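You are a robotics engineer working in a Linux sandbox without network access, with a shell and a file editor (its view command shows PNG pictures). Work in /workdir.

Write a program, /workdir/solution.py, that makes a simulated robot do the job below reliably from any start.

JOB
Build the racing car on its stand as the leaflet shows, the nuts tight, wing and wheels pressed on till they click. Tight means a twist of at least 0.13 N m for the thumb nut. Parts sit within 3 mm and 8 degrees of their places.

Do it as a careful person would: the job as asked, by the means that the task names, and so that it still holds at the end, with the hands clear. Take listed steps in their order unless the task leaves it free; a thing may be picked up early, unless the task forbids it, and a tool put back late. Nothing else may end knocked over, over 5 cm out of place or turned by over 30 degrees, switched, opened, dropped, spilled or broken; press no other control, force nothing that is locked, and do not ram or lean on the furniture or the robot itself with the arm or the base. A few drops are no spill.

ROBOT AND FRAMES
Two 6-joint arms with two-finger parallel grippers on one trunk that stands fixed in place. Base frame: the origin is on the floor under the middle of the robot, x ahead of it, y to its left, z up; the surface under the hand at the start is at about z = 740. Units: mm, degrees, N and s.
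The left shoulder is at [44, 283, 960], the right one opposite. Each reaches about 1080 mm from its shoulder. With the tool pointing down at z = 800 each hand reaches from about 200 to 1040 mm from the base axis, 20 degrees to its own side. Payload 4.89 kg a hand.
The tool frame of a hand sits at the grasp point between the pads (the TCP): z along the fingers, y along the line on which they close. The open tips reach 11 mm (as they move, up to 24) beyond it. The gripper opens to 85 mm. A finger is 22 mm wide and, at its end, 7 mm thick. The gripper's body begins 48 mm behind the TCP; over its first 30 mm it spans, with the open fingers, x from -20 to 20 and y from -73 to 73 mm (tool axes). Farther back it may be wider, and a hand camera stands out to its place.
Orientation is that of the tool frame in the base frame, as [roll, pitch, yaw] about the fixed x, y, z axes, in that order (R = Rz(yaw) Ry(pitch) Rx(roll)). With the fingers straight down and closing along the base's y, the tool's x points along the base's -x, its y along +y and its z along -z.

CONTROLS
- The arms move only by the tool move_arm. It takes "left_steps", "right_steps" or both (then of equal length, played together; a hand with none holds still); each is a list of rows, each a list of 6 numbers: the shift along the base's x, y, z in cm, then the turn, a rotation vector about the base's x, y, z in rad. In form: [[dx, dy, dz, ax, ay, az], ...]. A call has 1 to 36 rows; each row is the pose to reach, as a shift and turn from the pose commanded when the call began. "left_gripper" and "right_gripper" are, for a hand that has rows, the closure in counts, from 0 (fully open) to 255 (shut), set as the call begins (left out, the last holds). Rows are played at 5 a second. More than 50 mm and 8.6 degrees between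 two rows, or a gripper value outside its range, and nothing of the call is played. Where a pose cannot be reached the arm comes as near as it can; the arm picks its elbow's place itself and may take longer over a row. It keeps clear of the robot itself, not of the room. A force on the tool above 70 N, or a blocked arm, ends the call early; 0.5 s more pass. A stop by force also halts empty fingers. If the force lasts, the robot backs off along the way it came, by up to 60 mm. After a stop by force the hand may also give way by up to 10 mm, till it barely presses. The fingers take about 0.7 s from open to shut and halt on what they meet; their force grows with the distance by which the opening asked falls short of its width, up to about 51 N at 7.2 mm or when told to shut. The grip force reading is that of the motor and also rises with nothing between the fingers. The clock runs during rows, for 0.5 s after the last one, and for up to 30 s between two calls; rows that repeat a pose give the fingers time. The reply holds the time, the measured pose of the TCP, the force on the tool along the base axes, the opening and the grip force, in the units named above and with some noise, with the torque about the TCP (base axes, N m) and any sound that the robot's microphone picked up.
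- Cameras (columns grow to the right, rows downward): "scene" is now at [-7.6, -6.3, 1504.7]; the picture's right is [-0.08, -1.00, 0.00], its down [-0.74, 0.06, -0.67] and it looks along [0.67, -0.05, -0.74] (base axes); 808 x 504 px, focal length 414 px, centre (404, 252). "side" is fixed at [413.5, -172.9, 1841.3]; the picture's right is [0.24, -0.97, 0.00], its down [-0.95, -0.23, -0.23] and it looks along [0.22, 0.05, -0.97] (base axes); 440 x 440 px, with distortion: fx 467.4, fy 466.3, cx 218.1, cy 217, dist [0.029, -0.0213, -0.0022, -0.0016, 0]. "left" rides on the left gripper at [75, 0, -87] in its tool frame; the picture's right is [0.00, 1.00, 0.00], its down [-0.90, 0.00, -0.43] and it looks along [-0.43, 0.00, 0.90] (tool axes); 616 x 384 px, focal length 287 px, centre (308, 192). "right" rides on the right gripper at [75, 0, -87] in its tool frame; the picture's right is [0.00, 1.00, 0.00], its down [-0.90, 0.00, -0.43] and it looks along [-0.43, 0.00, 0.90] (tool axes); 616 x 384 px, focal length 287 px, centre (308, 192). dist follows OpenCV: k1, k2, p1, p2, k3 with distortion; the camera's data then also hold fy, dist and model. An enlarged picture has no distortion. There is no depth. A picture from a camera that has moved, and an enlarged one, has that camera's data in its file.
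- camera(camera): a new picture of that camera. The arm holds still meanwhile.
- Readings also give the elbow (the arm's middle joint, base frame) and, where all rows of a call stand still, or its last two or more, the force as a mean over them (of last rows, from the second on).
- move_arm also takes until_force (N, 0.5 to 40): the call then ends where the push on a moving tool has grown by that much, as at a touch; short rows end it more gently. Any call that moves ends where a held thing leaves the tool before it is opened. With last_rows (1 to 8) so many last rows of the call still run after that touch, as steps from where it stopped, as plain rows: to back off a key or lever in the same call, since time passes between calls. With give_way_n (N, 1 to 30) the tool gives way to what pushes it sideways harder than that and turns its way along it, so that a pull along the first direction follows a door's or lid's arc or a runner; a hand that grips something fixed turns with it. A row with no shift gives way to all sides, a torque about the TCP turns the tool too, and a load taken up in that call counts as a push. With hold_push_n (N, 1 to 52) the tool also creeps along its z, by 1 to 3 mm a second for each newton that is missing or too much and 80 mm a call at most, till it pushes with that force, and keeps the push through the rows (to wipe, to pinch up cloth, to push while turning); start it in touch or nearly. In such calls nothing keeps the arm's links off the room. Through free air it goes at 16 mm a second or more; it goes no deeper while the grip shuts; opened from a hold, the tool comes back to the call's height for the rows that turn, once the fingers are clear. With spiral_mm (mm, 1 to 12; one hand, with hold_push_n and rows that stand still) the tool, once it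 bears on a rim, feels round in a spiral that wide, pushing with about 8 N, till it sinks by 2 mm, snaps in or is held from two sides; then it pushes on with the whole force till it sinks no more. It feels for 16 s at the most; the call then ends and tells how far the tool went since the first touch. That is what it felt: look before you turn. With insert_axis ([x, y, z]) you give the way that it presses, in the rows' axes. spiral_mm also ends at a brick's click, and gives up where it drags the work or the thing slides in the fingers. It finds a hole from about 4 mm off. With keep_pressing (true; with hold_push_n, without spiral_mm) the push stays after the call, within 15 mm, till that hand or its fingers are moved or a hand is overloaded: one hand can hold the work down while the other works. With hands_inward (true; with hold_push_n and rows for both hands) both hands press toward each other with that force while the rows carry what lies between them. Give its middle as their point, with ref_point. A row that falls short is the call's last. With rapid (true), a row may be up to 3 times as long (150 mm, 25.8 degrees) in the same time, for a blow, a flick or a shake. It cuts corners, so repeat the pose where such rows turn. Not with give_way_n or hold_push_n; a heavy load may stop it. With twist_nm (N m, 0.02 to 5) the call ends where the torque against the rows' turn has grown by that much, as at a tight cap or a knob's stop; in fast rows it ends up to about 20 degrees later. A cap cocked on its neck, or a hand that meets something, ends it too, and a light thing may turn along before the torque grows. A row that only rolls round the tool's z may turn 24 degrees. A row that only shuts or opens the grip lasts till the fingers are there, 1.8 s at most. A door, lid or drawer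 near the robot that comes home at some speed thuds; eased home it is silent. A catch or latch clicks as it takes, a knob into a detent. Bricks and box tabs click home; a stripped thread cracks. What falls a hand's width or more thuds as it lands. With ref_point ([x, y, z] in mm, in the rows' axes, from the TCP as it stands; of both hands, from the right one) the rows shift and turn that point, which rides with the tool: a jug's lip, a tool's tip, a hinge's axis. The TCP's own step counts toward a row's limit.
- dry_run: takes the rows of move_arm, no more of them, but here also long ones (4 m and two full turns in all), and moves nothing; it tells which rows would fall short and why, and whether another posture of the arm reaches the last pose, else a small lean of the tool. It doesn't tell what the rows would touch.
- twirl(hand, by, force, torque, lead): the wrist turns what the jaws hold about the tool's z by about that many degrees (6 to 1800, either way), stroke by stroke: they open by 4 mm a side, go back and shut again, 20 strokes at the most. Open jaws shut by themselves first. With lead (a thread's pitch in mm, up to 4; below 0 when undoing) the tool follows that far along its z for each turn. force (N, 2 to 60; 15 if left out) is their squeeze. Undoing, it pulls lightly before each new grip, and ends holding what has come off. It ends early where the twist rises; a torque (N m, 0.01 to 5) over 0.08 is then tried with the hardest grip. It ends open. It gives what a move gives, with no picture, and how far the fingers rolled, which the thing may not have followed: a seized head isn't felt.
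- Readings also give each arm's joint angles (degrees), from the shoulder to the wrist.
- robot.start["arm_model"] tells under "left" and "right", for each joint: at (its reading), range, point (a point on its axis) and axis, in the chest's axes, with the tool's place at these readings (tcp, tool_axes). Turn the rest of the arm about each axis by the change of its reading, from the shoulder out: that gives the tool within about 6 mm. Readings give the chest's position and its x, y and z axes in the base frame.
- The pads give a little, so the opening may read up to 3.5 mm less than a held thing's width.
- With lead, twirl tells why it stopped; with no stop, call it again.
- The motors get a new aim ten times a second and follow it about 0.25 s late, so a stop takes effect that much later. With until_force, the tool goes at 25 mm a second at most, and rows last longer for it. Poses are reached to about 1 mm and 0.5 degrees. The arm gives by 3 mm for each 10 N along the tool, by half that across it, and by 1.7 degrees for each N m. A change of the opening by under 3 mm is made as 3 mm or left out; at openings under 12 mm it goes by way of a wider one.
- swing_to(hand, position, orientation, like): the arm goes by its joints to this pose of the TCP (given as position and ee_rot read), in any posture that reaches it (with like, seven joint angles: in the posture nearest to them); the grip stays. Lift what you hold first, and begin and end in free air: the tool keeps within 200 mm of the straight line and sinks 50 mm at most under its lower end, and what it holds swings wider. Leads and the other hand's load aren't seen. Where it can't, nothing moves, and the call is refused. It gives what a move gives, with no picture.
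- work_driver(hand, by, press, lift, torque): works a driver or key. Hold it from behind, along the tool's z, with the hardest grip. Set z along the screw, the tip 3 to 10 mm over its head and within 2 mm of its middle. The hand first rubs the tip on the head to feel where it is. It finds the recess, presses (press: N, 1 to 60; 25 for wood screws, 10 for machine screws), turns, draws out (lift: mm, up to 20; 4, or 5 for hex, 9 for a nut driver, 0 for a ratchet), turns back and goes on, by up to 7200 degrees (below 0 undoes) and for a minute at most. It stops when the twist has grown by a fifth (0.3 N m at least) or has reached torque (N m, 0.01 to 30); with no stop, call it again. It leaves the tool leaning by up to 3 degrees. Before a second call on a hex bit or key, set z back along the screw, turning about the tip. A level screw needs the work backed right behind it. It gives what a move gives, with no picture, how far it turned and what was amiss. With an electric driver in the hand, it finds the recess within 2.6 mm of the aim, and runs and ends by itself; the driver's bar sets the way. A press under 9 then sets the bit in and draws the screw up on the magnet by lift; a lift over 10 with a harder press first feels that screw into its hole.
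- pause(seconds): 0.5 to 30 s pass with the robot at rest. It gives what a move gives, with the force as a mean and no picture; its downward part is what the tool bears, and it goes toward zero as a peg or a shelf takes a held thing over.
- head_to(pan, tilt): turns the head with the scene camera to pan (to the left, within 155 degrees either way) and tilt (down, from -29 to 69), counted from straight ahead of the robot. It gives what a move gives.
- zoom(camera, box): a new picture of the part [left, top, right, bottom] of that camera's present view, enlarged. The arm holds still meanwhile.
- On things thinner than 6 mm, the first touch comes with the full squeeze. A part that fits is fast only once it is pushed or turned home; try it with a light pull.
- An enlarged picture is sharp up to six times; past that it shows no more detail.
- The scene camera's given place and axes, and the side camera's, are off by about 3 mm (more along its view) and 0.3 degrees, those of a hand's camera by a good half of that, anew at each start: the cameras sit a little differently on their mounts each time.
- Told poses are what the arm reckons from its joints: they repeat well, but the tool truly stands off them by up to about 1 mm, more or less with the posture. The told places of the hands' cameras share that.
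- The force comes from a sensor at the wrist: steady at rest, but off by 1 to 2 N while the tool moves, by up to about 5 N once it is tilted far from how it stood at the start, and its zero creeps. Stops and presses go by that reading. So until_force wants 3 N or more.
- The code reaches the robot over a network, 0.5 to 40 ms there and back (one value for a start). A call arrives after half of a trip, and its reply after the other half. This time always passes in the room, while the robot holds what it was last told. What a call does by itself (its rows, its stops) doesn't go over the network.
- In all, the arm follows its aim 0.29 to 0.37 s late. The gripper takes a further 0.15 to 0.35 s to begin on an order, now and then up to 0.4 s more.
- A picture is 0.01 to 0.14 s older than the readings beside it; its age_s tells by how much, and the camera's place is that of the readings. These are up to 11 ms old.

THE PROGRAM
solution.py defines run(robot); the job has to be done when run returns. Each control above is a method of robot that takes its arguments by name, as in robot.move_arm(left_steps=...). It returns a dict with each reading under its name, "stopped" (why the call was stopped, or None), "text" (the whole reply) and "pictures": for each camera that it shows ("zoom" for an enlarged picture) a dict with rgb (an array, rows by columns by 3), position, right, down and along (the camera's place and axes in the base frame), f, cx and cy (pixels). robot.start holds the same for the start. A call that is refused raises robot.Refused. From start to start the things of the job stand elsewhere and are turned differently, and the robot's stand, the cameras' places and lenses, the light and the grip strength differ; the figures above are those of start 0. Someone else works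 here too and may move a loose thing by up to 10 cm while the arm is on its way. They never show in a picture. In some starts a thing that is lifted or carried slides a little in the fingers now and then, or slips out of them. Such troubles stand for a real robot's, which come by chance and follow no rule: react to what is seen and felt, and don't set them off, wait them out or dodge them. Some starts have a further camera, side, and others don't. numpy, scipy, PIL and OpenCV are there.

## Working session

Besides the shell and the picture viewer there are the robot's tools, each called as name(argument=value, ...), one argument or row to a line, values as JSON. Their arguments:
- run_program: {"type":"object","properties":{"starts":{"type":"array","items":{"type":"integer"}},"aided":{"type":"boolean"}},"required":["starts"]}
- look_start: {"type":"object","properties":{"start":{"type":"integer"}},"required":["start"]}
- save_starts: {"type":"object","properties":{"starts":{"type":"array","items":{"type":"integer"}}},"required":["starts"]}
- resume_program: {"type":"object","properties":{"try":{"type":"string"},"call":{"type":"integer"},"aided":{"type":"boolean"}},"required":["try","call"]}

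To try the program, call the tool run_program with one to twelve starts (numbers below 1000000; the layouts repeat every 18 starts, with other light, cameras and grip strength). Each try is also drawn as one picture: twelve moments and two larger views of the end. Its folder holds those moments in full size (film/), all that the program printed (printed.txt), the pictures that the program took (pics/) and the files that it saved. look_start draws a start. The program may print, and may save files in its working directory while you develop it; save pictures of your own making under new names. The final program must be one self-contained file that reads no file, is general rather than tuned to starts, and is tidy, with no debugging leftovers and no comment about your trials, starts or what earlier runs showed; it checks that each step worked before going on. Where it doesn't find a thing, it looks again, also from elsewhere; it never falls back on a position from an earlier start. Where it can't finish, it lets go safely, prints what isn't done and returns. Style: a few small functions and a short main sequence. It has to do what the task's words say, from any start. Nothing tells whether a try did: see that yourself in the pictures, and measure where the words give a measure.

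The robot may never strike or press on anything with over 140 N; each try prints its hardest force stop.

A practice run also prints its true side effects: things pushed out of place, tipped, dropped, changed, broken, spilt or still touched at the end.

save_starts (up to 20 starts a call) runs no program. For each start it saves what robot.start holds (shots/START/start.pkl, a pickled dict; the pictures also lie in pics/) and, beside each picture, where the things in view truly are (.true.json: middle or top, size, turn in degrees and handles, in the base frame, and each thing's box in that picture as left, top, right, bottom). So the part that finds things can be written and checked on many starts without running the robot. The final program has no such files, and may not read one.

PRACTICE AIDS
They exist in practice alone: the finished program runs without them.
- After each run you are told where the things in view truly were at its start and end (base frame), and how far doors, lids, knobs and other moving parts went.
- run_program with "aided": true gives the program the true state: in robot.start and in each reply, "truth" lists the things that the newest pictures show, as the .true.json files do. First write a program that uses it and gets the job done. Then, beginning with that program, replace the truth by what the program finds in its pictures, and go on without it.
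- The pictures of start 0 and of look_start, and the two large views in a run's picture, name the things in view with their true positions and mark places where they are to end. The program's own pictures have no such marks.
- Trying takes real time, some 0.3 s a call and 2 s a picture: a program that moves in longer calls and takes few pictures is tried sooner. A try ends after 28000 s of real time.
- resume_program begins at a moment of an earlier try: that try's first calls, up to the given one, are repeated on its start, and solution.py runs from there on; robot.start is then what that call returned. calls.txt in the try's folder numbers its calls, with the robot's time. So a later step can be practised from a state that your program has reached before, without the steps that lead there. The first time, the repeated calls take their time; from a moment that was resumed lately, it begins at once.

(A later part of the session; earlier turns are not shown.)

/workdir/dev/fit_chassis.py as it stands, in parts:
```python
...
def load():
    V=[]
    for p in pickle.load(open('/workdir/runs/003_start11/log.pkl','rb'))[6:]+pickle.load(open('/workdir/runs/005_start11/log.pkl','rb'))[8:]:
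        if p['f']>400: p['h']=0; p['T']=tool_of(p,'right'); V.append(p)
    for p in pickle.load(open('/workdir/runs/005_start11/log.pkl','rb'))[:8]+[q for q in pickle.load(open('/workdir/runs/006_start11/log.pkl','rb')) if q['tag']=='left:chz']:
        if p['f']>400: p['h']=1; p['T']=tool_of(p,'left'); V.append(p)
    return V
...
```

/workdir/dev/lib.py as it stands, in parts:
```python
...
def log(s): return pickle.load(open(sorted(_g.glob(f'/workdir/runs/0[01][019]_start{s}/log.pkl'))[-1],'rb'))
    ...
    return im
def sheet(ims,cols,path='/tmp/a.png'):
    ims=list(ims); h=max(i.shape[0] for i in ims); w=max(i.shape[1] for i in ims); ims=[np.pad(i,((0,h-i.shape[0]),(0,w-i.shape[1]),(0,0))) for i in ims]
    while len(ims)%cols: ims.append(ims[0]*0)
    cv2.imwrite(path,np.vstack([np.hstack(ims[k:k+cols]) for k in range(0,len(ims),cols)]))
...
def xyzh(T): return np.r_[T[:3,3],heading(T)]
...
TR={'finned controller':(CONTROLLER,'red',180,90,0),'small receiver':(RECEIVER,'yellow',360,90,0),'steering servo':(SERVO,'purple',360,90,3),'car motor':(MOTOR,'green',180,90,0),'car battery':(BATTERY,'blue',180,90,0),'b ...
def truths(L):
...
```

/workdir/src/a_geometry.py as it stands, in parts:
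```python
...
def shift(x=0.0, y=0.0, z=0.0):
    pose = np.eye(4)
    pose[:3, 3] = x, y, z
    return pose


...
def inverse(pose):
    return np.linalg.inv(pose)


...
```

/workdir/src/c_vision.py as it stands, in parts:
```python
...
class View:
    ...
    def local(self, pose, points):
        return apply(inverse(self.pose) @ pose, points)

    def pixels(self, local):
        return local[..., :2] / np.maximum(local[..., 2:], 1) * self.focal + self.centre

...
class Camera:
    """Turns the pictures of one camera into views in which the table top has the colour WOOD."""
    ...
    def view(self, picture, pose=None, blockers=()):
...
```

```bash
cd /workdir && cat dev/xlib.py dev/e1.py dev/e2.py dev/t_det.py dev/t_cal.py dev/t_fing.py dev/t_chassis.py dev/mont.py; ls runs
```

```text
import numpy as np, cv2, pickle
from scipy.spatial.transform import Rotation as Rot
def rz(d): return Rot.from_euler('z',d,degrees=True).as_matrix()
def ry(d): return Rot.from_euler('y',d,degrees=True).as_matrix()
def rx(d): return Rot.from_euler('x',d,degrees=True).as_matrix()
DOWN=np.diag([-1.,1,-1])
CAMP=np.array([75.,0,-87]); CAMA=np.array([-0.4305,0,0.9026])
class X:
    def __init__(s,robot):
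        s.r=robot; s.last=robot.start; s.log=[]
    def pose(s,h):
        return np.array(s.last[h+'_position'],float), Rot.from_euler('xyz',s.last[h+'_ee_rot'],degrees=True).as_matrix()
    def rows(s,h,p,R,step=40,ang=8):
        p0,R0=s.pose(h); d=np.array(p,float)-p0; w=Rot.from_matrix(R@R0.T).as_rotvec()
        n=int(max(1,np.ceil(np.linalg.norm(d)/step),np.ceil(np.degrees(np.linalg.norm(w))/ang)))
        return [list(d/10*k/n)+list(w*k/n) for k in range(1,n+1)]
    def go(s,h,p,R=None,step=40,grip=None,hold=1,**kw):
        if R is None: R=s.pose(h)[1]
        while True:
            rows=s.rows(h,p,R,step); more=len(rows)+hold>36
            rows=rows[:30] if more else rows+[rows[-1]]*hold
            a={h+'_steps':rows}
            if grip is not None: a[h+'_gripper']=int(grip)
            s.last=s.r.move_arm(**a,**kw)
            if s.last['stopped']: print('STOP',s.last['stopped'])
            if not more or s.last['stopped']: return s.last
    def look(s,h,target,dist,yaw=0,tilt=0):
        """camera axis through target, tilted from the vertical by tilt"""
        R=rz(yaw)@ry(25.5-tilt)@DOWN
        c=np.array(target,float)-R@CAMA*dist
        return s.go(h,c-R@CAMP,R)
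    def pic(s,cam,tag=''):
        r=s.r.camera(camera=cam); p=r['pictures'][cam]; s.keep(p,tag,r); return p
    def zoom(s,cam,box,tag=''):
        W,H=(808,504) if cam=='scene' else (616,384)
        l,t,r_,b=box; dx=max(0,-l)-max(0,r_-W); dy=max(0,-t)-max(0,b-H); box=[l+dx,t+dy,r_+dx,b+dy]
        r=s.r.zoom(camera=cam,box=[int(round(v)) for v in box]); p=r['pictures']['zoom']; s.keep(p,tag,r); return p
    def keep(s,p,tag,r):
        s.log.append(dict(p,tag=tag,state={k:v for k,v in s.last.items() if k not in('pictures','text','arm_model')},truth=r.get('truth')))
    def save(s): pickle.dump(s.log,open('log.pkl','wb'))
def project(p,P):
    d=np.atleast_2d(P)-p['position']; z=d@p['along']
    return np.c_[p['cx']+p['f']*(d@p['right'])/z,p['cy']+p['f']*(d@p['down'])/z]
def tip(w): return 11+np.sqrt(57.5**2-(w/2-5.5)**2)-44
def cnt(w): return int(round(255*(1-w/85.2)))
class Y(X):
    """tracks the commanded pose"""
    def __init__(s,robot):
        X.__init__(s,robot); s.cmd={h:X.pose(s,h) for h in('left','right')}
    def pose(s,h): return s.cmd[h]
    def go(s,h,p,R=None,step=40,grip=None,hold=1,**kw):
        if R is None: R=s.cmd[h][1]
        rows=s.rows(h,p,R,step); rows=rows+[rows[-1]]*hold
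        a={h+'_steps':rows}
        if grip is not None: a[h+'_gripper']=int(grip)
        s.last=s.r.move_arm(**a,**kw)
        s.cmd[h]=X.pose(s,h) if s.last['stopped'] else (np.array(p,float),R)
        return s.last
def run(robot):
    x=Y(robot); O=np.array([717,-90,740.]); h='right'
    def rep(tag):
        l=x.last; extra=[t[:150] for t in l['text'].split('\n') if not t.startswith(('left','right','chest','head','t:'))]
        print(tag,l['t'],(x.cmd[h][0]-O).round(1),(np.array(l['right_position'])-O).round(1),l['right_ee_rot'],'F',l['right_contact_force'],'T',l['right_wrist_torque'],'w',l['right_opening'],extra)
    def shot(P,half=60):
        p=robot.start['pictures']['scene']; u,v=project(p,P)[0]; x.zoom('scene',[u-half,v-half*.62,u+half,v+half*.62],'scene')
        print('   ',[(t['name'],t['centre'],t['yaw'],t['tilt']) for t in x.log[-1]['truth'] if t['name'] in('car chassis',) or np.linalg.norm(np.array(t['centre'])-P)<45])
    x.go('left',[520,380,1080])
    P=O+[-118,-43.5,160]; R=rz(90)@DOWN
    x.go(h,P,R,grip=255); rep('arrive')
    for k in range(3): x.go(h,P,hold=0); rep('zero')
    x.last=robot.pause(seconds=1); rep('pause')
    for k in range(1,5): x.go(h,P+[.25*k,0,0],hold=0); rep('small x')
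    for k in range(3,-1,-1): x.go(h,P+[.25*k,0,0],hold=0); rep('small x')
    for k in range(1,5): x.go(h,P+[0,0,-5*k],hold=0); rep('down')
    for k in range(1,4): x.go(h,P+[0,0,-20],R@rz(.2*k),hold=0); rep('yaw')
    x.go(h,P+[0,0,-40],R)
    x.go(h,O+[-118,-43.5,55+tip(0)],until_force=3,hold=0,step=2); rep('shock'); print(' tip z',x.last['right_position'][2]-740-tip(0)); shot(O+[-110,-40,70],40)
    x.go(h,P)
    # nut
    G=np.array([593.92,-195.49,740]); dz=4+tip(19)
    x.go(h,G+[0,0,160],DOWN,grip=cnt(30)); x.go(h,G+[0,0,dz+20],hold=2); x.go(h,G+[0,0,dz],hold=2); rep('at nut'); x.go(h,G+[0,0,dz],grip=255,hold=5); rep('grip'); x.go(h,G+[0,0,150]); x.pic(h,'nut')
    A=O+[-73,24,76+dz]; x.go(h,A+[0,0,40],DOWN); x.go(h,A+[0,0,5],DOWN,hold=2); rep('before'); x.pic(h,'nut'); x.zoom(h,[228,200,388,300],'nut')
    x.go(h,A+[0,0,-12],until_force=3,hold=0,step=1); rep('touch'); shot(A-[0,0,25],40)
    for k in range(3):
        x.last=robot.twirl(hand=h,by=1080,force=15,torque=0.18,lead=0.7); x.cmd[h]=X.pose(x,h); rep('twirl'); print(x.last['right_joint angles']); shot(A-[0,0,25],40)
    x.go(h,A+[0,0,80],DOWN); shot(A-[0,0,25],40)
    # wheel
    W=np.array([621.1,20.43,776]); R=rz(90-4.08)@DOWN
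    x.go(h,W+[0,0,130],R,grip=cnt(68)); x.go(h,W+[0,0,5],hold=2,step=25); x.pic(h,'wheel'); x.go(h,W+[0,0,5],grip=255,hold=6); rep('grip'); shot(W); x.pic(h,'wheel'); x.go(h,W+[0,0,130]); shot(W+[0,0,125])
    x.pic(h,'wheel')
    A=O+[-100,-70.5-12,56+5]; R=rz(90)@DOWN
    x.go(h,A+[0,-10,100],R); x.go(h,A+[0,-4,0],R,hold=2); rep('before'); shot(A); x.pic(h,'wheel')
    x.last=robot.move_arm(right_steps=[[0]*6]*3,hold_push_n=25,spiral_mm=3,insert_axis=[0,1,0]); x.cmd[h]=X.pose(x,h); rep('spiral'); print(x.last['text']); print(x.last.keys())
    shot(A); x.pic(h,'wheel'); x.go(h,x.pose(h)[0],grip=cnt(68),hold=5); x.go(h,A+[0,14,130]); shot(A)
    x.save()

import pickle
def run(robot):
    H={s:Hand(robot,s) for s in('left','right')}; log=[]
    def keep(r,key,tag,h=None):
        log.append(dict(r['pictures'][key],tag=tag,truth=r.get('truth'),tool=h and h.pose,opening=h and h.opening,side=h and h.side))
    park={s:shift(400,520*H[s].sign,1100)@DOWN for s in H}
    for s,h in H.items(): print(h.move(park[s]),h.reply[s+'_joint angles'],posture(h.sign,h.pose)[1])
    keep(robot.camera(camera='scene'),'scene','scene'); p=log[-1]
    def px(P): d=P-p['position']; return p['cx']+p['f']*d@p['right']/(d@p['along']),p['cy']+p['f']*d@p['down']/(d@p['along'])
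    for y in(200,-200):
        u,v=px(np.array([660,y,740.])); keep(robot.zoom(camera='scene',box=[int(u-135),int(v-84),int(u+135),int(v+84)]),'zoom','scenezoom')
    # dark blob nearest the middle
    X,Y=np.meshgrid(np.arange(450,900,5.),np.arange(-300,300,5.)); P=np.stack([X,Y,X*0+790],-1)-p['position']; z=P@p['along']
    g=cv2.remap(p['rgb'],np.float32(p['cx']+p['f']*(P@p['right'])/z),np.float32(p['cy']+p['f']*(P@p['down'])/z),1).astype(float)
    m=((g.max(2)<95)&(g.max(2)-g.min(2)<25)).astype(np.float32); m=cv2.blur(m,(44,16)); i=np.unravel_index(m.argmax(),m.shape); C=np.array([X[i],Y[i],740]); print(C)
    for s,h in H.items():
        def at(pose,tag,opening=None):
            r=h.move(pose,opening=opening)
            if r or apart(h.pose,pose)[0]>2: print(tag,r,apart(h.pose,pose))
            keep(robot.camera(camera=s),s,tag,h)
        at(shift(*C+[0,0,220])@DOWN,'cal')
        keep(robot.zoom(camera=s,box=[140,175,476,384]),'zoom','fing',h)
        at(shift(*C+[0,0,170])@turn('z',90)@DOWN,'cal',40)
        keep(robot.zoom(camera=s,box=[140,175,476,384]),'zoom','fing',h)
        at(shift(*C+[0,0,170])@turn('z',-90)@DOWN,'cal',12)
        keep(robot.zoom(camera=s,box=[140,175,476,384]),'zoom','fing',h)
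        at(shift(*C+[-40,0,170])@turn('y',-20)@DOWN,'cal',85)
        at(shift(*C+[60,100*h.sign,190])@turn('x',-25*h.sign)@turn('z',-90*h.sign)@DOWN,'cal')
        at(shift(*C+[0,230*h.sign,230])@turn('y',10)@DOWN,'over')
        for o in(85,40,12):
            h.grip(o); keep(robot.zoom(camera=s,box=[140,175,476,384]),'zoom','fing',h)
        at(shift(*C+[-230,170*h.sign,230])@turn('y',10)@DOWN,'over',85)
        h.move(park[s])
    pickle.dump(log,open('log.pkl','wb'))
from lib import *
cal=pickle.load(open('cal2.pkl','rb')); rows=[]
REST={'racing wheel':shift(z=36),'aerial tube':shift(z=8)}
for s in map(int,sys.argv[2:]) if sys.argv[2:] else range(18):
    L=log(s); T=truths(L); C=cal[s,'left'][0]; cams={k:Camera() for k in(None,'left','right')}; v=cams[None].view(L[0]); t=time.time()
    Cs=measure([v],CHASSIS,C,(5,5,0,0,0,.3))[0]; v.blockers=[(CHASSIS,Cs)]; LF=likeness(v,LEAFLET,"white",[Cs@shift(y=y) for y in range(-200,201,10)][20:21],150)[0][1]; LF=measure([v],LEAFLET,Cs@shift(y=(inverse(Cs)@LF)[1,3]),(2,15,0,0,0,.3))[0]; rel=inverse(Cs)@LF
    for k,p in enumerate(L):
        if p['tag'] not in sys.argv[1].split(','): continue
        if p['side']: v=cams[p['side']].view(p,p['tool']@CAMERA@cal[s,p['side']][1],[(gripper(round(p['opening'])),p['tool'])]); K=C
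        else: v=cams[None].view(p); K=Cs
        v.blockers+=[(CHASSIS,K),(STAND,K),(LEAFLET,K@rel)]
        for n,(M,col,per,_,_) in TR.items():
            rest=REST.get(n,np.eye(4)); got=[]
            for pt in colour_spots(v,col,740+apply(rest,M.middle)[2],int(np.clip(M.reach,24,45)),8):
                sc,P=recognise(v,M,col,np.r_[pt[:2],740],[(rest,per)],.5*M.reach+6)
                P=C@inverse(K)@P; near=min([q for q in T if q[0]==n],key=lambda q:apart(q[1],P)[0]); d=apart(near[1],P)[0]; dy=(heading(P)-heading(near[1])+per/2)%per-per/2 if n not in('thumb nut','aerial tube') else 0
                rows.append((s,k,n,sc,d,dy,*P[:2,3]))
    print(s,xyzh(rel),round(time.time()-t),end='; ',flush=True)
pickle.dump(rows,open(f'/tmp/det{sys.argv[2]}.pkl','wb'))
from lib import *
cal=pickle.load(open('cal.pkl','rb')); out={}; S=[]
for s in range(18):
  L=log(s)
  for side in('left','right'):
    cam=Camera(); P=[p for p in L if p['side']==side and p['tag']=='cal']; F=[p for p in L if p['side']==side and p['tag']=='fing']
    V=[cam.view(p,p['tool']@CAMERA,[(gripper(round(p['opening'])),p['tool'])]) for p in P]
    f=[(cam.view(p,p['tool']@CAMERA),pads(p['opening']),p['tool'],False) for p in F]
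    C=cal[s,side][0]; T=np.array([round((C[0,3]-17)/50)*50+17,round((C[1,3]-10)/50)*50+10,740])
    _,c1,s1=align(f[3:],C,(0,)*6,(2,2,3,.2,.2,.2))
    _,c0,s0=align(f[:3],C,(0,)*6,(2,2,3,.2,.2,.2))
    V1=[View(v.rgb,v.focal,v.centre,v.pose@c1,v.blockers) for v in V]; f1=[(View(v.rgb,v.focal,v.centre,v.pose@c1),*r) for v,*r in f]
    m,c2,s2=align([(v,CHASSIS,C,True) for v in V1[:3]]+f1[3:],C,(1,1,1,.3,.3,.5),(1,1,1,.3,.3,.3)); c2=c1@c2
    d=lambda a,b,z:apply(CAMERA@a@inverse(b)@inverse(CAMERA),(0,0,z))-(0,0,z)
    C1=measure(V1[1:2],CHASSIS,C,(1,1,1,.3,.3,.5))[0]
    S.append(np.r_[d(c1,c0,20),d(c1,c2,20),d(c1,c2,110),xyzh(m@C)-np.r_[T,0],xyzh(C1)-np.r_[T,0],six(c1),six(c2),s1,s0])
    out[s,side]=(m@C,c2)
S=np.array(S); k=0
for n,w in(('fing wood vs chassis bg @20',3),('fing vs joint @20',3),('@110',3),('joint chassis err',4),('fing-only chassis err',4),('mount fing',6),('mount joint',6),('share',2)):
    print(n,S[:,k:k+w].mean(0),S[:,k:k+w].std(0),np.abs(S[:,k:k+w]).max(0)); k+=w
pickle.dump(out,open('cal2.pkl','wb'))
from lib import *
cal=pickle.load(open('cal.pkl','rb'))
def wtrue(o): return 85.2*(1-round(255*(1-min((85,40,12),key=lambda w:abs(w-o))/85.2))/255)
D=dict(a=1.25,b=7.5,c=3.5,L=37.5,t=0.,far=11.)
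def segs(w,s):
    e=tip(w); i=w/2; g=lambda k:D[k]
    return dict(a=([11,s*(i+g('a')),e-35],[11,s*(i+g('a')),e-6],[0,s,0]),b=([11,s*(i+g('b')),e-35],[11,s*(i+g('b')),e-6],[0,s,0]),
      c=([11,s*(i+2.2),e-g('c')],[11,s*(i+6.5),e-g('c')],[0,0,-1]),L=([11,s*(i+2.2),e-g('L')],[11,s*(i+6.5),e-g('L')],[0,0,-1]),
      t=([-5,s*(i+g('t')),e],[5,s*(i+g('t')),e],[0,s,0]),far=([-11,s*(i+g('far')-11),e-35],[-11,s*(i+g('far')-11),e-6],[0,s,0]))
R={}
for s in range(18):
  L=log(s)
  for side in('left','right'):
    cam=Camera(); cam.view([p for p in L if p['side']==side][0])
    for p in [p for p in L if p['side']==side and p['tag']=='fing'][3:]:
        v=cam.view(p,p['tool']@CAMERA@cal[s,side][1]); w=wtrue(p['opening']); R.setdefault(('w',round(w)),[]).append(p['opening']-w)
        for k in D:
            r=[]
            for sg in BOTH:
                A,B,d=map(np.array,segs(w,sg)[k]); P=A+np.linspace(0,1,12)[:,None]*(B-A); E=np.c_[P,np.tile(unit(B-A),(12,1))]
                loc,di,gr,pl,wt=edge_evidence(v,E,p['tool'],1); J=di@((inverse(v.pose)@p['tool'])[:3,:3]@d)
                m=pl*gr[:,None]/J[:,None]; ww=wt*np.exp(-.5*(m/.7)**2); j=ww.argmax(1); ok=wt[np.arange(12),j]>.3
                r.append(np.median(m[np.arange(12),j][ok]) if ok.sum()>3 else np.nan)
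            R.setdefault((k,round(w)),[]).append(np.mean(r))
for k in sorted(R): a=np.array(R[k]); print(k,round(np.nanmedian(a),2),round(np.nanstd(a),2),np.isfinite(a).sum())
from lib import *
out={}; ims=[]
for s in map(int,sys.argv[1:]) if sys.argv[1:] else range(18):
    L=log(s); t=time.time(); cam=Camera(); v=cam.view(L[0])
    R=[recognise(v,CHASSIS,'dark',np.r_[p[:2],740],[(np.eye(4),360)],50) for p in colour_spots(v,'dark',790,90,10)]
    R.sort(key=lambda r:-r[0]); print(s,[round(float(r[0]),2) for r in R[:4]],xyzh(R[0][1]),round(time.time()-t,1),end=' ')
    for side in('left','right'):
        cam=Camera(); P=[p for p in L if p['side']==side and p['tag']=='cal']
        V=[cam.view(p,p['tool']@CAMERA,[(gripper(round(p['opening'])),p['tool'])]) for p in P]
        sc,C=recognise(V[0],CHASSIS,'dark',np.r_[R[0][1][:2,3],740],[(np.eye(4),360)],50)
        C,sh=measure(V[:1],CHASSIS,C,(3,3,3,1,1,1))
        m,c,sh2=align([(v,CHASSIS,C,True) for v in V],C,(3,3,3,.5,.5,1),(2,2,2,.3,.3,.3))
        print(round(float(sc),2),round(sh,2),round(sh2,2),xyzh(m@C),six(c),end=' '); out[s,side]=(m@C,c)
    print(round(time.time()-t,1))
pickle.dump(out,open('/workdir/dev/cal.pkl','wb'))
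import sys, cv2, numpy as np
# usage: mont.py out cols [r] files...
out,cols=sys.argv[1],int(sys.argv[2]); fs=sys.argv[3:]
rot=fs[0]=='r'
if rot: fs=fs[1:]
ims=[cv2.imread(f) for f in fs]
h=max(i.shape[0] for i in ims); w=max(i.shape[1] for i in ims)
o=[]
for f,i in zip(fs,ims):
    if rot: i=i[::-1,::-1]
    c=np.zeros((h,w,3),np.uint8); c[:i.shape[0],:i.shape[1]]=i
    cv2.putText(c,f.split('/')[-1][:-4],(3,14),0,0.45,(0,255,255),1); o.append(c)
while len(o)%cols: o.append(o[0]*0)
cv2.imwrite(out,np.vstack([np.hstack(o[k:k+cols]) for k in range(0,len(o),cols)]))
002_start0
003_start11
004_start11
005_start11
006_start11
007_start11
008_start11
009_start0
009_start1
010_start2
010_start3
010_start4
010_start5
010_start6
010_start7
010_start8
010_start9
011_start10
011_start11
011_start12
011_start13
011_start14
011_start15
011_start16
011_start17
```

View /workdir/start0/pics/000_scene.png

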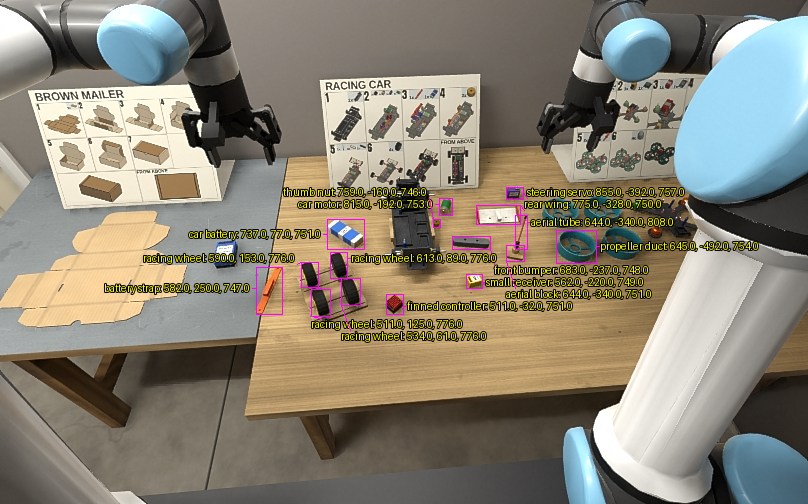

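```bash
cd /workdir/dev && cat > t_lay.py <<'E'
from lib import *
cal=pickle.load(open('cal2.pkl','rb')); ims=[]
for s in range(18):
    L=log(s); v=Camera().view(L[0]); C=cal[s,'left'][0]
    G=np.stack(np.meshgrid(np.arange(1100.,280,-2.2),np.arange(560.,-560,-2.2),750.,indexing='ij'),-1)[:,:,0]
    sp=v.pixels(v.local(np.eye(4),G)).astype(np.float32); im=cv2.remap(L[0]['rgb'],sp[...,0],sp[...,1],cv2.INTER_CUBIC)[...,::-1].copy()
    cv2.putText(im,str(s),(5,25),0,.8,(0,255,255),2); ims.append(im)
sheet(ims[:9],3,'/tmp/a.png'); sheet(ims[9:],3,'/tmp/b.png')
E
OMP_NUM_THREADS=1 python3 t_lay.py
```

```text
(no output)
```

View /tmp/a.png

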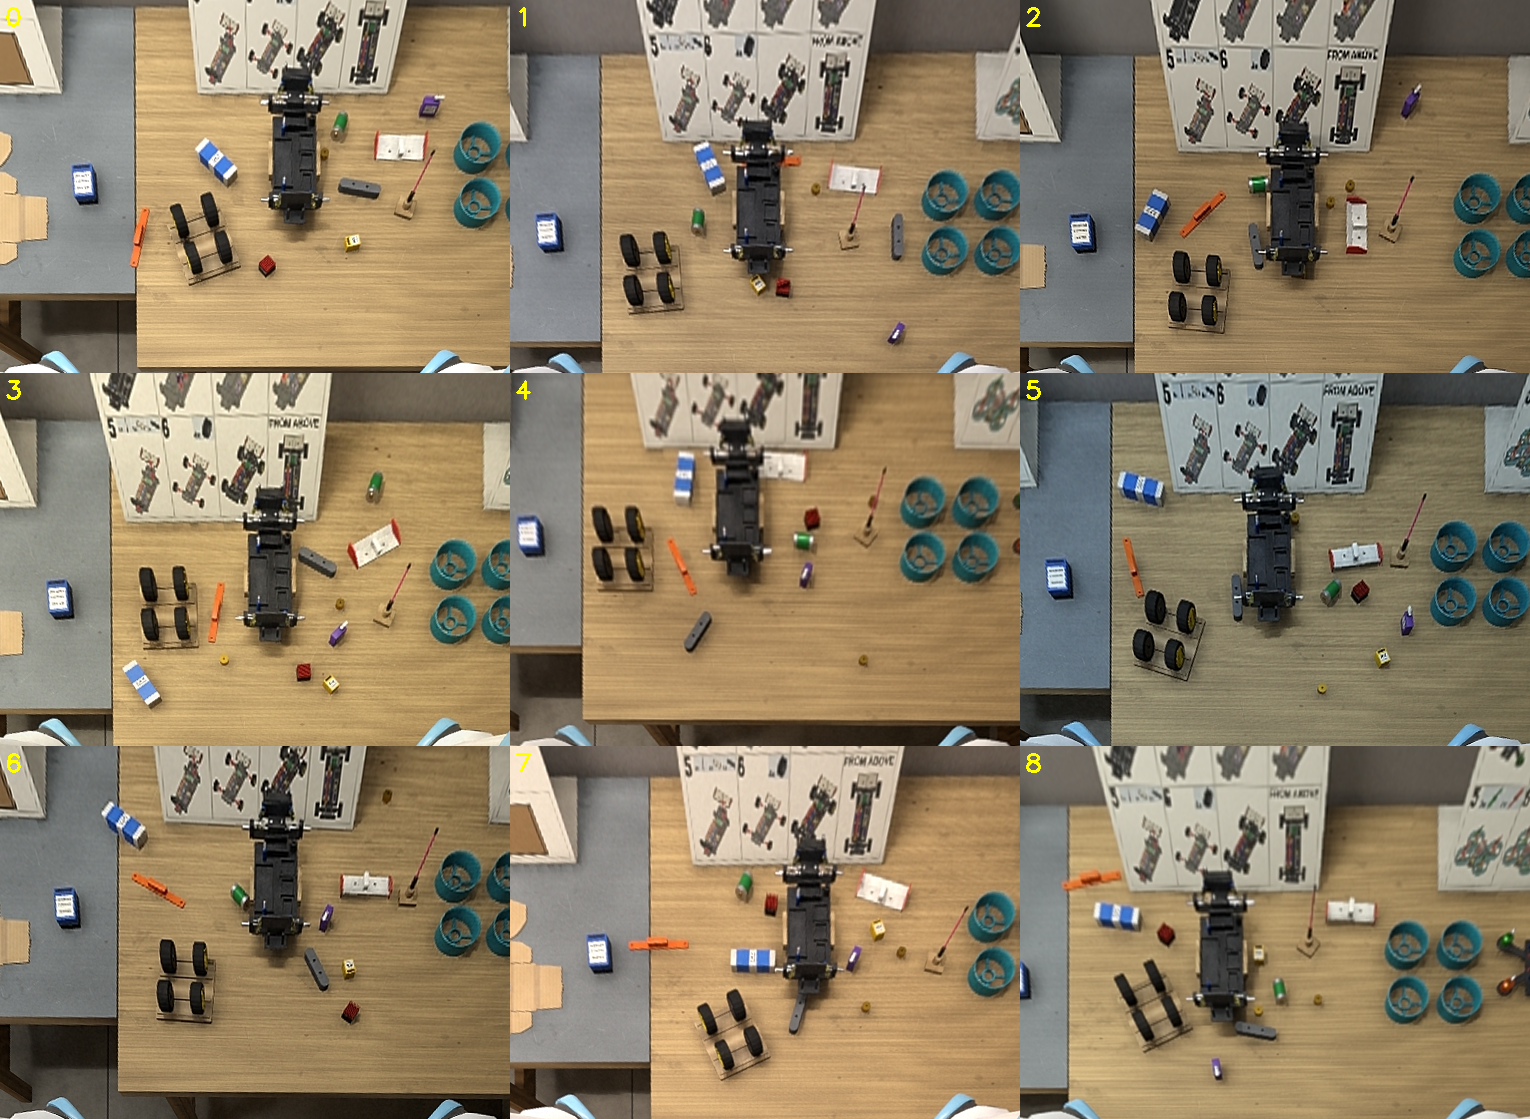

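View /tmp/b.png

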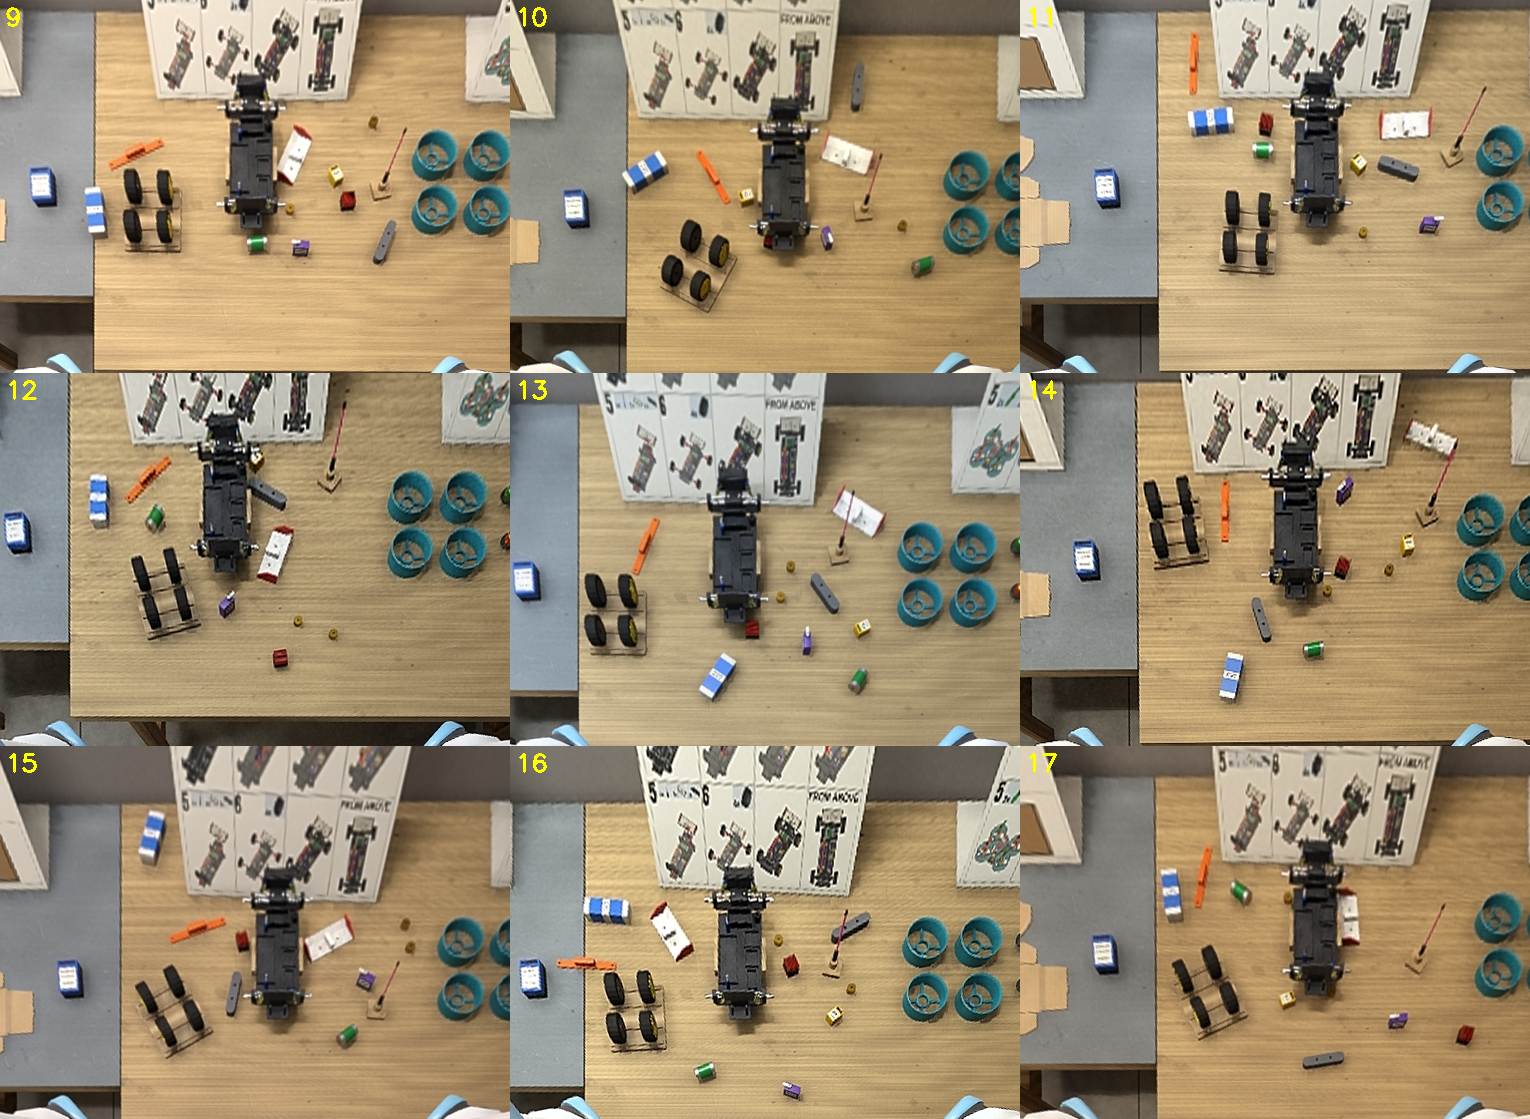

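```bash
cd /workdir/dev && cat > t_lay.py <<'E'
from lib import *
import collections, json
cal=pickle.load(open('cal2.pkl','rb')); out={}
for s in range(18):
    L=log(s); C=cal[s,'left'][0]; C=shift(round((C[0,3]-17)/50)*50+17,round((C[1,3]-10)/50)*50+10,740); T=truths(L)
    n=collections.Counter(t[0] for t in T); miss=[k for k in TR if n[k]<{'thumb nut':2,'racing wheel':4}.get(k,1)]
    near=[(k.split()[-1],*np.round(xyzh(inverse(C)@P)[[0,1,3]]).astype(int).tolist()) for k,P in T if abs((inverse(C)@P)[1,3])<100 and abs((inverse(C)@P)[0,3])<175]
    print(s,C[:2,3],'missing',miss,near)
names=collections.Counter(t['name'] for s in range(18) for p in log(s)[:3] for t in p['truth'] or [])
print(names)
print([t for t in log(0)[0]['truth'] if t['name'] not in TR])
E
OMP_NUM_THREADS=1 python3 t_lay.py; cat ../runs/011_start10/printed.txt | head -20; ls ../runs/011_start10
```

```text
0 [717. -90.] missing [] [('nut', 42, -70, 83), ('nut', 86, -9, 49)]
1 [617.  10.] missing [] [('controller', -148, -52, -99), ('receiver', -142, 2, 37), ('strap', 136, -27, -88), ('nut', -76, 38, 21)]
2 [617. -40.] missing [] [('controller', 89, -28, 18), ('receiver', -106, -14, 84), ('motor', 80, 73, -173), ('bumper', -52, 79, -80), ('nut', 45, -85, -63)]
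3 [617. -40.] missing [] []
4 [767.  60.] missing [] [('receiver', 114, 16, -171), ('wing', 131, -91, -5)]
5 [667.  10.] missing [] [('bumper', -62, 70, -87), ('nut', 113, -57, -168)]
6 [767. -40.] missing [] [('motor', 0, 75, 132), ('bumper', -154, -94, -63), ('nut', -96, 6, 174)]
7 [667. -90.] missing [] [('controller', 81, 79, 169), ('bumper', -154, 20, 74)]
8 [617. 110.] missing [] [('receiver', 30, -78, 1), ('bumper', -137, -71, -10), ('nut', -91, -77, 115)]
9 [717.  10.] missing [] [('motor', -147, -13, 6), ('nut', -68, -86, -154), ('wing', 48, -98, 66)]
10 [667. -40.] missing ['thumb nut'] [('controller', -92, 26, 74), ('receiver', 1, 81, 107), ('servo', -91, -97, 19)]
11 [717. -90.] missing [] [('receiver', 25, -95, 41), ('nut', 115, -12, 0)]
12 [767.  60.] missing [] [('receiver', 135, -67, -42), ('bumper', 63, -91, -30)]
13 [667.  60.] missing [] [('controller', -131, -37, -90), ('nut', -56, -99, 60)]
14 [717. -40.] missing [] [('bumper', -158, 75, -73), ('nut', -95, -71, 124)]
15 [617. -40.] missing [] [('controller', 57, 76, -167), ('receiver', 102, 30, -84), ('bumper', -60, 95, -102)]
16 [617.  60.] missing [] [('nut', 60, -83, 110)]
17 [667. -90.] missing [] [('receiver', -126, 59, -70), ('nut', -107, -39, -165), ('nut', 100, 56, -9), ('wing', 56, -82, 94)]
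Counter({'racing wheel': 216, 'thumb nut': 99, 'car battery': 54, 'finned controller': 54, 'small receiver': 54, 'steering servo': 54, 'car motor': 54, 'battery strap': 54, 'front bumper': 54, 'aerial tube': 54, 'rear wing': 54, 'brown mailer right front ear': 42, 'propeller duct': 12, 'brown mailer front wall': 6, 'brown mailer right inner wall': 3})
[{'name': 'brown mailer right front ear', 'centre': [548.0, 549.0, 741.0], 'handles': [[552.0, 532.0, 741.0]], 'moves': 'turns', 'axis': [-1.0, 0.0, 0.0], 'pivot': [546.0, 571.0, 741.0], 'now': -0.0, 'shut_open': [90.0, 0.0]}, {'name': 'brown mailer front wall', 'centre': [547.0, 651.0, 741.0], 'moves': 'turns', 'axis': [0.0, 1.0, 0.0], 'pivot': [574.0, 651.0, 741.0], 'now': 0.0, 'shut_open': [90.0, 0.0]}]
None [-38.6, -22.7, 0.0, 114.1, 91.4, 89.9, -38.5] 38.44621158889748
None [-38.8, -22.7, 0.0, 114.1, 91.3, 89.9, -38.8] -38.739897419624704
[660. -40. 740.]
calls.txt
film
film.png
log.pkl
pics
printed.txt
solution.py
```

```bash
cd /workdir && cut -c1-260 runs/008_start11/printed.txt | head -90; ls runs/008_start11/pics | head -8; head -5 runs/008_start11/calls.txt; df -h /workdir | tail -1; cd dev; python3 -c "
from lib import *
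for p in log(3)[:5]: print(p['tag'],p['rgb'].shape,p['f'],p['cx'],p['cy'],[k for k in p])"
```

```text
arrive 5.8 [-118.   -43.5  160. ] [-118.2  -43.3  159.8] [180.0, 0.1, -89.9] F [-0.3, 0.4, 0.6] T [-0.06, -0.06, 0.0] w 0.0 []
zero 6.7 [-118.   -43.5  160. ] [-118.1  -43.5  160. ] [-179.9, 0.1, -89.9] F [-0.3, 0.4, 0.4] T [-0.06, -0.04, -0.01] w 0.0 []
zero 7.6 [-118.   -43.5  160. ] [-118.1  -43.5  160. ] [-179.9, 0.1, -89.9] F [-0.4, 0.4, 0.6] T [-0.07, -0.06, 0.0] w 0.0 []
zero 8.5 [-118.   -43.5  160. ] [-118.1  -43.5  160. ] [-179.9, 0.1, -89.9] F [-0.7, 0.3, 0.5] T [-0.05, -0.1, 0.0] w 0.0 []
pause 10.0 [-118.   -43.5  160. ] [-118.1  -43.5  160. ] [-179.9, 0.1, -89.9] F [-0.5, 0.1, 0.5] T [-0.02, -0.08, -0.01] w 0.0 []
small x 10.9 [-117.8  -43.5  160. ] [-118.1  -43.5  159.9] [-179.9, 0.1, -89.9] F [-0.6, 0.4, 0.6] T [-0.06, -0.09, -0.01] w 0.0 []
small x 11.8 [-117.5  -43.5  160. ] [-118.1  -43.5  160. ] [-179.9, 0.1, -89.9] F [-0.6, 0.1, 0.7] T [-0.03, -0.09, 0.0] w 0.0 []
small x 12.7 [-117.2  -43.5  160. ] [-117.   -43.5  160. ] [-179.9, 0.1, -90.0] F [-0.4, 0.1, 0.9] T [-0.03, -0.07, 0.0] w 0.0 []
small x 13.5 [-117.   -43.5  160. ] [-117.1  -43.5  160. ] [-179.9, 0.1, -90.0] F [-0.2, -0.2, 1.1] T [0.02, -0.05, 0.0] w 0.0 []
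small x 14.4 [-117.2  -43.5  160. ] [-117.   -43.6  160. ] [-179.9, 0.1, -90.0] F [-0.2, 0.3, 0.9] T [-0.05, -0.04, 0.0] w 0.0 []
small x 15.3 [-117.5  -43.5  160. ] [-117.   -43.6  160. ] [-179.9, 0.1, -90.0] F [-0.2, 0.1, 0.7] T [-0.03, -0.04, 0.0] w 0.0 []
small x 16.2 [-117.8  -43.5  160. ] [-117.9  -43.5  160.1] [-179.9, 0.1, -89.9] F [0.2, 0.4, 0.4] T [-0.06, 0.02, 0.01] w 0.0 []
small x 17.1 [-118.   -43.5  160. ] [-117.8  -43.5  160.1] [-179.9, 0.1, -90.0] F [0.3, 0.4, 0.3] T [-0.06, 0.03, 0.0] w 0.0 []
down 17.9 [-118.   -43.5  155. ] [-117.7  -43.7  154.5] [-179.9, 0.1, -90.0] F [0.1, 0.2, 0.1] T [-0.03, 0.01, 0.01] w 0.0 []
down 18.8 [-118.   -43.5  150. ] [-118.1  -43.7  149.6] [180.0, 0.1, -90.0] F [-0.1, 0.3, -0.3] T [-0.05, -0.03, 0.01] w 0.0 []
down 19.7 [-118.   -43.5  145. ] [-117.7  -43.4  144.8] [-179.9, 0.1, -90.0] F [-0.9, -0.3, -0.1] T [0.04, -0.13, 0.01] w 0.0 []
down 20.6 [-118.   -43.5  140. ] [-117.8  -43.5  139.9] [-179.9, 0.1, -90.0] F [-0.4, 0.1, 0.7] T [-0.01, -0.06, 0.01] w 0.0 []
yaw 21.5 [-118.   -43.5  140. ] [-117.9  -43.6  139.9] [-179.9, 0.1, -90.0] F [-0.2, 0.2, 0.8] T [-0.04, -0.02, 0.01] w 0.0 []
yaw 22.4 [-118.   -43.5  140. ] [-117.9  -43.6  139.9] [-179.9, 0.1, -90.5] F [0.2, 0.0, 0.5] T [-0.01, 0.02, 0.01] w 0.0 []
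yaw 23.2 [-118.   -43.5  140. ] [-117.9  -43.6  139.9] [-179.9, 0.1, -90.4] F [0.1, 0.1, 0.5] T [-0.01, 0.01, 0.0] w 0.0 []
shock 29.2 [-118.   -43.5   79.2] [-117.9  -43.7   79.3] [-179.9, 0.1, -90.0] F [-0.6, -0.3, 1.0] T [0.01, 0.03, -0.01] w 0.0 []
 tip z 55.06364791498322
    [('car chassis', [715.0, -90.0, 811.0], -90.0, 0)]
at nut 37.0 [-123.1 -105.5   28.4] [-123.4 -105.5   27.8] [180.0, 0.0, -179.9] F [0.0, -0.1, 0.4] T [0.01, -0.01, 0.02] w 30.0 []
grip 39.5 [-123.1 -105.5   28.4] [-123.4 -105.5   27.9] [180.0, 0.0, -179.9] F [0.0, -0.4, 0.5] T [0.04, 0.01, 0.0] w 18.5 []
before 44.2 [-73.   24.  109.4] [-73.3  24.  109.1] [180.0, 0.0, -179.9] F [-0.2, 0.4, 0.9] T [-0.05, -0.03, 0.0] w 18.5 []
touch 46.4 [-72.9  24.2 104.4] [-72.9  24.2 104.4] [180.0, 0.0, -179.9] F [0.3, -0.1, 1.3] T [0.02, -0.07, 0.0] w 18.5 ["stopped in row 8 (right hand): the force on the tool changed by as much as was asked; the commanded pose now lies on the row's line, as far
    [('thumb nut', [644.0, -66.0, 823.0], 29.0, 0), ('car chassis', [715.0, -90.0, 811.0], -90.0, 0)]
twirl 111.0 [-73.7  24.5 104.3] [-73.7  24.5 104.3] [179.8, -0.1, 50.3] F [-0.2, -0.5, -0.2] T [0.07, -0.03, 0.0] w 28.0 ['fingers rolled: 1030.0', 'strokes: 7']
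[20.0, 35.2, 0.0, 89.1, 124.5, 90.1, 149.7]
    [('thumb nut', [644.0, -65.0, 818.0], 93.0, 0), ('car chassis', [713.0, -90.0, 811.0], -91.0, 0)]
twirl 179.3 [-75.8  24.7 103.5] [-75.8  24.7 103.5] [179.2, 0.1, 50.5] F [0.3, -0.2, 0.5] T [0.03, 0.03, 0.01] w 28.0 ['fingers rolled: 900.0', 'strokes: 6']
[20.3, 35.1, 0.0, 89.5, 124.9, 90.8, 149.9]
    [('thumb nut', [642.0, -65.0, 816.0], -82.0, 0), ('car chassis', [711.0, -90.0, 811.0], -91.0, 0)]
twirl 230.3 [-75.1  25.2 103.3] [-75.1  25.2 103.3] [-178.1, 0.0, -147.7] F [0.3, -0.3, 0.3] T [0.06, 0.04, 0.01] w 27.2 ['fingers rolled: 366.0', 'strokes: 5', 'stopped: the twist at the wrist rose to the torque asked for']
[20.7, 35.3, 0.0, 89.3, 125.0, 91.8, -11.6]
    [('thumb nut', [643.0, -65.0, 815.0], -89.0, 0), ('car chassis', [712.0, -90.0, 811.0], -90.0, 0)]
    [('thumb nut', [643.0, -65.0, 815.0], -89.0, 0), ('car chassis', [712.0, -90.0, 811.0], -90.0, 0)]
grip 240.2 [-95.9 110.4  41. ] [-95.9 110.1  41.1] [179.7, 0.0, -94.1] F [0.0, 0.0, 0.6] T [0.01, -0.01, 0.01] w 55.5 []
    [('racing wheel', [621.0, 20.0, 776.0], 176.0, 90), ('car chassis', [712.0, -90.0, 811.0], -90.0, 0)]
    [('racing wheel', [621.0, 20.0, 901.0], 172.0, 90), ('car chassis', [712.0, -90.0, 811.0], -90.0, 0)]
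before 245.8 [-100.   -86.5   61. ] [-100.   -86.8   61.2] [-180.0, 0.0, -90.3] F [0.3, -0.5, 0.2] T [0.08, 0.03, 0.01] w 55.5 []
    [('racing wheel', [617.0, -176.0, 796.0], 178.0, 90), ('car chassis', [712.0, -90.0, 811.0], -90.0, 0)]
spiral 264.4 [-117.2  -48.    68.7] [-117.2  -48.    68.7] [-178.8, -2.7, -101.1] F [-1.2, -3.4, -0.8] T [0.1, -0.09, -0.16] w 56.5 ['the right tool went since the first touch: [-16.7, 20.7, 7.8]', 'stopped in row 3 (right hand): it sank and bears again, or is
t: 264.4
left_position: [519.7, 380.1, 1080.2]
left_ee_rot: [-180.0, 0.0, -179.9]
left_contact_force: [0.4, 0.0, -0.6]
left_mean force: [0.32, 0.2, -0.47]
left_wrist_torque: [-0.01, 0.05, 0.0]
left_opening: 85.2
left_grip_force: 0.1
left_joint angles: [-11.9, -6.2, 0.0, 105.0, 98.9, 90.0, -11.8]
left_elbow: [17.1, 404.0, 1382.9]
right_position: [599.8, -138.0, 808.7]
right_ee_rot: [-178.8, -2.7, -101.1]
right_contact_force: [-1.2, -3.4, -0.8]
right_mean force: [-1.37, -11.33, 1.0]
right_wrist_torque: [0.1, -0.09, -0.16]
right_opening: 56.5
right_grip_force: 45.4
right_joint angles: [16.0, 30.8, 0.0, 103.7, 134.3, 92.9, -62.9]
right_elbow: [267.0, -353.1, 1324.9]
right joints allow a turn about the tool's z of: [230.0, -110.0]
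the right tool went since the first touch: [-16.7, 20.7, 7.8]
chest position: [-0.0, -0.2, 960.0]
chest axes: [[1.0, 0.0001, 0.0], [-0.0001, 1.0, 0.0001], [0.0, -0.0001, 1.0]]
head pan, tilt: [-8.6, 46.9]
stopped in row 3 (right hand): it sank and bears again, or is held from two sides; the commanded pose is now the measured one
dict_keys(['stopped', 'text', 't', 'left_position', 'left_ee_rot', 'left_contact_force', 'left_mean force', 'left_wrist_torque', 'left_opening', 'left_grip_force', 'left_joint angles', 'left_elbow', 'right_position', 'right_ee_rot', 'right_contact_force', 'rig
    [('racing wheel', [600.0, -139.0, 804.0], -106.0, 86), ('car chassis', [712.0, -99.0, 813.0], -107.0, 4)]
    [('racing wheel', [599.0, -140.0, 799.0], 164.0, 89), ('car chassis', [712.0, -100.0, 812.0], -107.0, 2)]
000_left.json
000_left.png
000_right.json
000_right.png
000_scene.json
000_scene.png
000_side.json
000_side.png
1 2.5 s move_arm
2 5.8 s move_arm
3 6.7 s move_arm
4 7.6 s move_arm
5 8.5 s move_arm
/dev/vda        252G  2.5G   79G   4% /
scene (504, 808, 3) 373.6 404.0 252.0 ['position', 'right', 'down', 'along', 'f', 'cx', 'cy', 'age_s', 'rgb', 'tag', 'truth', 'tool', 'opening', 'side']
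scenezoom (504, 808, 3) 1118.2 709.2 320.8 ['position', 'right', 'down', 'along', 'f', 'cx', 'cy', 'age_s', 'rgb', 'tag', 'truth', 'tool', 'opening', 'side']
scenezoom (504, 808, 3) 1118.2 266.3 353.7 ['position', 'right', 'down', 'along', 'f', 'cx', 'cy', 'age_s', 'rgb', 'tag', 'truth', 'tool', 'opening', 'side']
cal (384, 616, 3) 286.6 308.0 192.0 ['position', 'right', 'down', 'along', 'f', 'cx', 'cy', 'age_s', 'rgb', 'tag', 'truth', 'tool', 'opening', 'side']
fing (384, 616, 3) 525.5 308.0 32.0 ['position', 'right', 'down', 'along', 'f', 'cx', 'cy', 'age_s', 'rgb', 'tag', 'truth', 'tool', 'opening', 'side']
```

```bash
cd /workdir
grep -n "stopped in row" runs/008_start11/printed.txt | cut -c1-600; sed -n 1,60p runs/008_start11/calls.txt | tr '\n' ';' | cut -c1-900; ls runs/008_start11/pics | tr '\n' ' ' | cut -c1-600; cat runs/008_start11/pics/000_right.json
```

```text
27:touch 46.4 [-72.9  24.2 104.4] [-72.9  24.2 104.4] [180.0, 0.0, -179.9] F [0.3, -0.1, 1.3] T [0.02, -0.07, 0.0] w 18.5 ["stopped in row 8 (right hand): the force on the tool changed by as much as was asked; the commanded pose now lies on the row's line, as far along as t"]
44:spiral 264.4 [-117.2  -48.    68.7] [-117.2  -48.    68.7] [-178.8, -2.7, -101.1] F [-1.2, -3.4, -0.8] T [0.1, -0.09, -0.16] w 56.5 ['the right tool went since the first touch: [-16.7, 20.7, 7.8]', 'stopped in row 3 (right hand): it sank and bears again, or is held from two sides; the commanded pose is now the measured one']
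69:stopped in row 3 (right hand): it sank and bears again, or is held from two sides; the commanded pose is now the measured one
70:dict_keys(['stopped', 'text', 't', 'left_position', 'left_ee_rot', 'left_contact_force', 'left_mean force', 'left_wrist_torque', 'left_opening', 'left_grip_force', 'left_joint angles', 'left_elbow', 'right_position', 'right_ee_rot', 'right_contact_force', 'right_mean force', 'right_wrist_torque', 'right_opening', 'right_grip_force', 'right_joint angles', 'right_elbow', "right joints allow a turn about the tool's z of", 'the right tool went since the first touch', 'chest position', 'chest axes', 'head pan, tilt', 'stopped in row 3 (right hand)', 'truth', 'pictures'])
1 2.5 s move_arm;2 5.8 s move_arm;3 6.7 s move_arm;4 7.6 s move_arm;5 8.5 s move_arm;6 10.0 s pause;7 10.9 s move_arm;8 11.8 s move_arm;9 12.7 s move_arm;10 13.5 s move_arm;11 14.4 s move_arm;12 15.3 s move_arm;13 16.2 s move_arm;14 17.1 s move_arm;15 17.9 s move_arm;16 18.8 s move_arm;17 19.7 s move_arm;18 20.6 s move_arm;19 21.5 s move_arm;20 22.4 s move_arm;21 23.2 s move_arm;22 24.3 s move_arm;23 29.2 s move_arm;24 29.2 s zoom;25 30.7 s move_arm;26 34.0 s move_arm;27 35.7 s move_arm;28 37.0 s move_arm;29 39.5 s move_arm;30 41.2 s move_arm;31 41.2 s camera;32 42.9 s move_arm;33 44.2 s move_arm;34 44.2 s camera;35 44.2 s zoom;36 46.4 s move_arm;37 46.4 s zoom;38 111.0 s twirl;39 111.0 s zoom;40 179.3 s twirl;41 179.3 s zoom;42 230.3 s twirl;43 230.3 s zoom;44 232.2 s move_arm;45 232.3 s zoom;46 235.4 s move_arm;47 237.4 s move_arm;48 237.5 s camera;49 240.2 s move_arm;50 240.2 s zoom;5
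000_left.json 000_left.png 000_right.json 000_right.png 000_scene.json 000_scene.png 000_side.json 000_side.png 029_zoom.json 029_zoom.png 038_right.json 038_right.png 041_right.json 041_right.png 042_zoom.json 042_zoom.png 045_zoom.json 045_zoom.png 048_zoom.json 048_zoom.png 051_zoom.json 051_zoom.png 054_zoom.json 054_zoom.png 056_zoom.json 056_zoom.png 059_right.json 059_right.png 061_zoom.json 061_zoom.png 062_right.json 062_right.png 064_zoom.json 064_zoom.png 065_right.json 065_right.png 069_zoom.json 069_zoom.png 070_right.json 070_right.png 073_zoom.json 073_zoom.png 074_right.json 07
{"position": [428.5, -325.7, 1188.3], "right": [-0.0009, 1.0, -0.0001], "down": [0.9028, 0.0009, 0.4299], "along": [0.4299, 0.0003, -0.9028], "f": 286.6, "cx": 308.0, "cy": 192.0, "age_s": 0.044}
```

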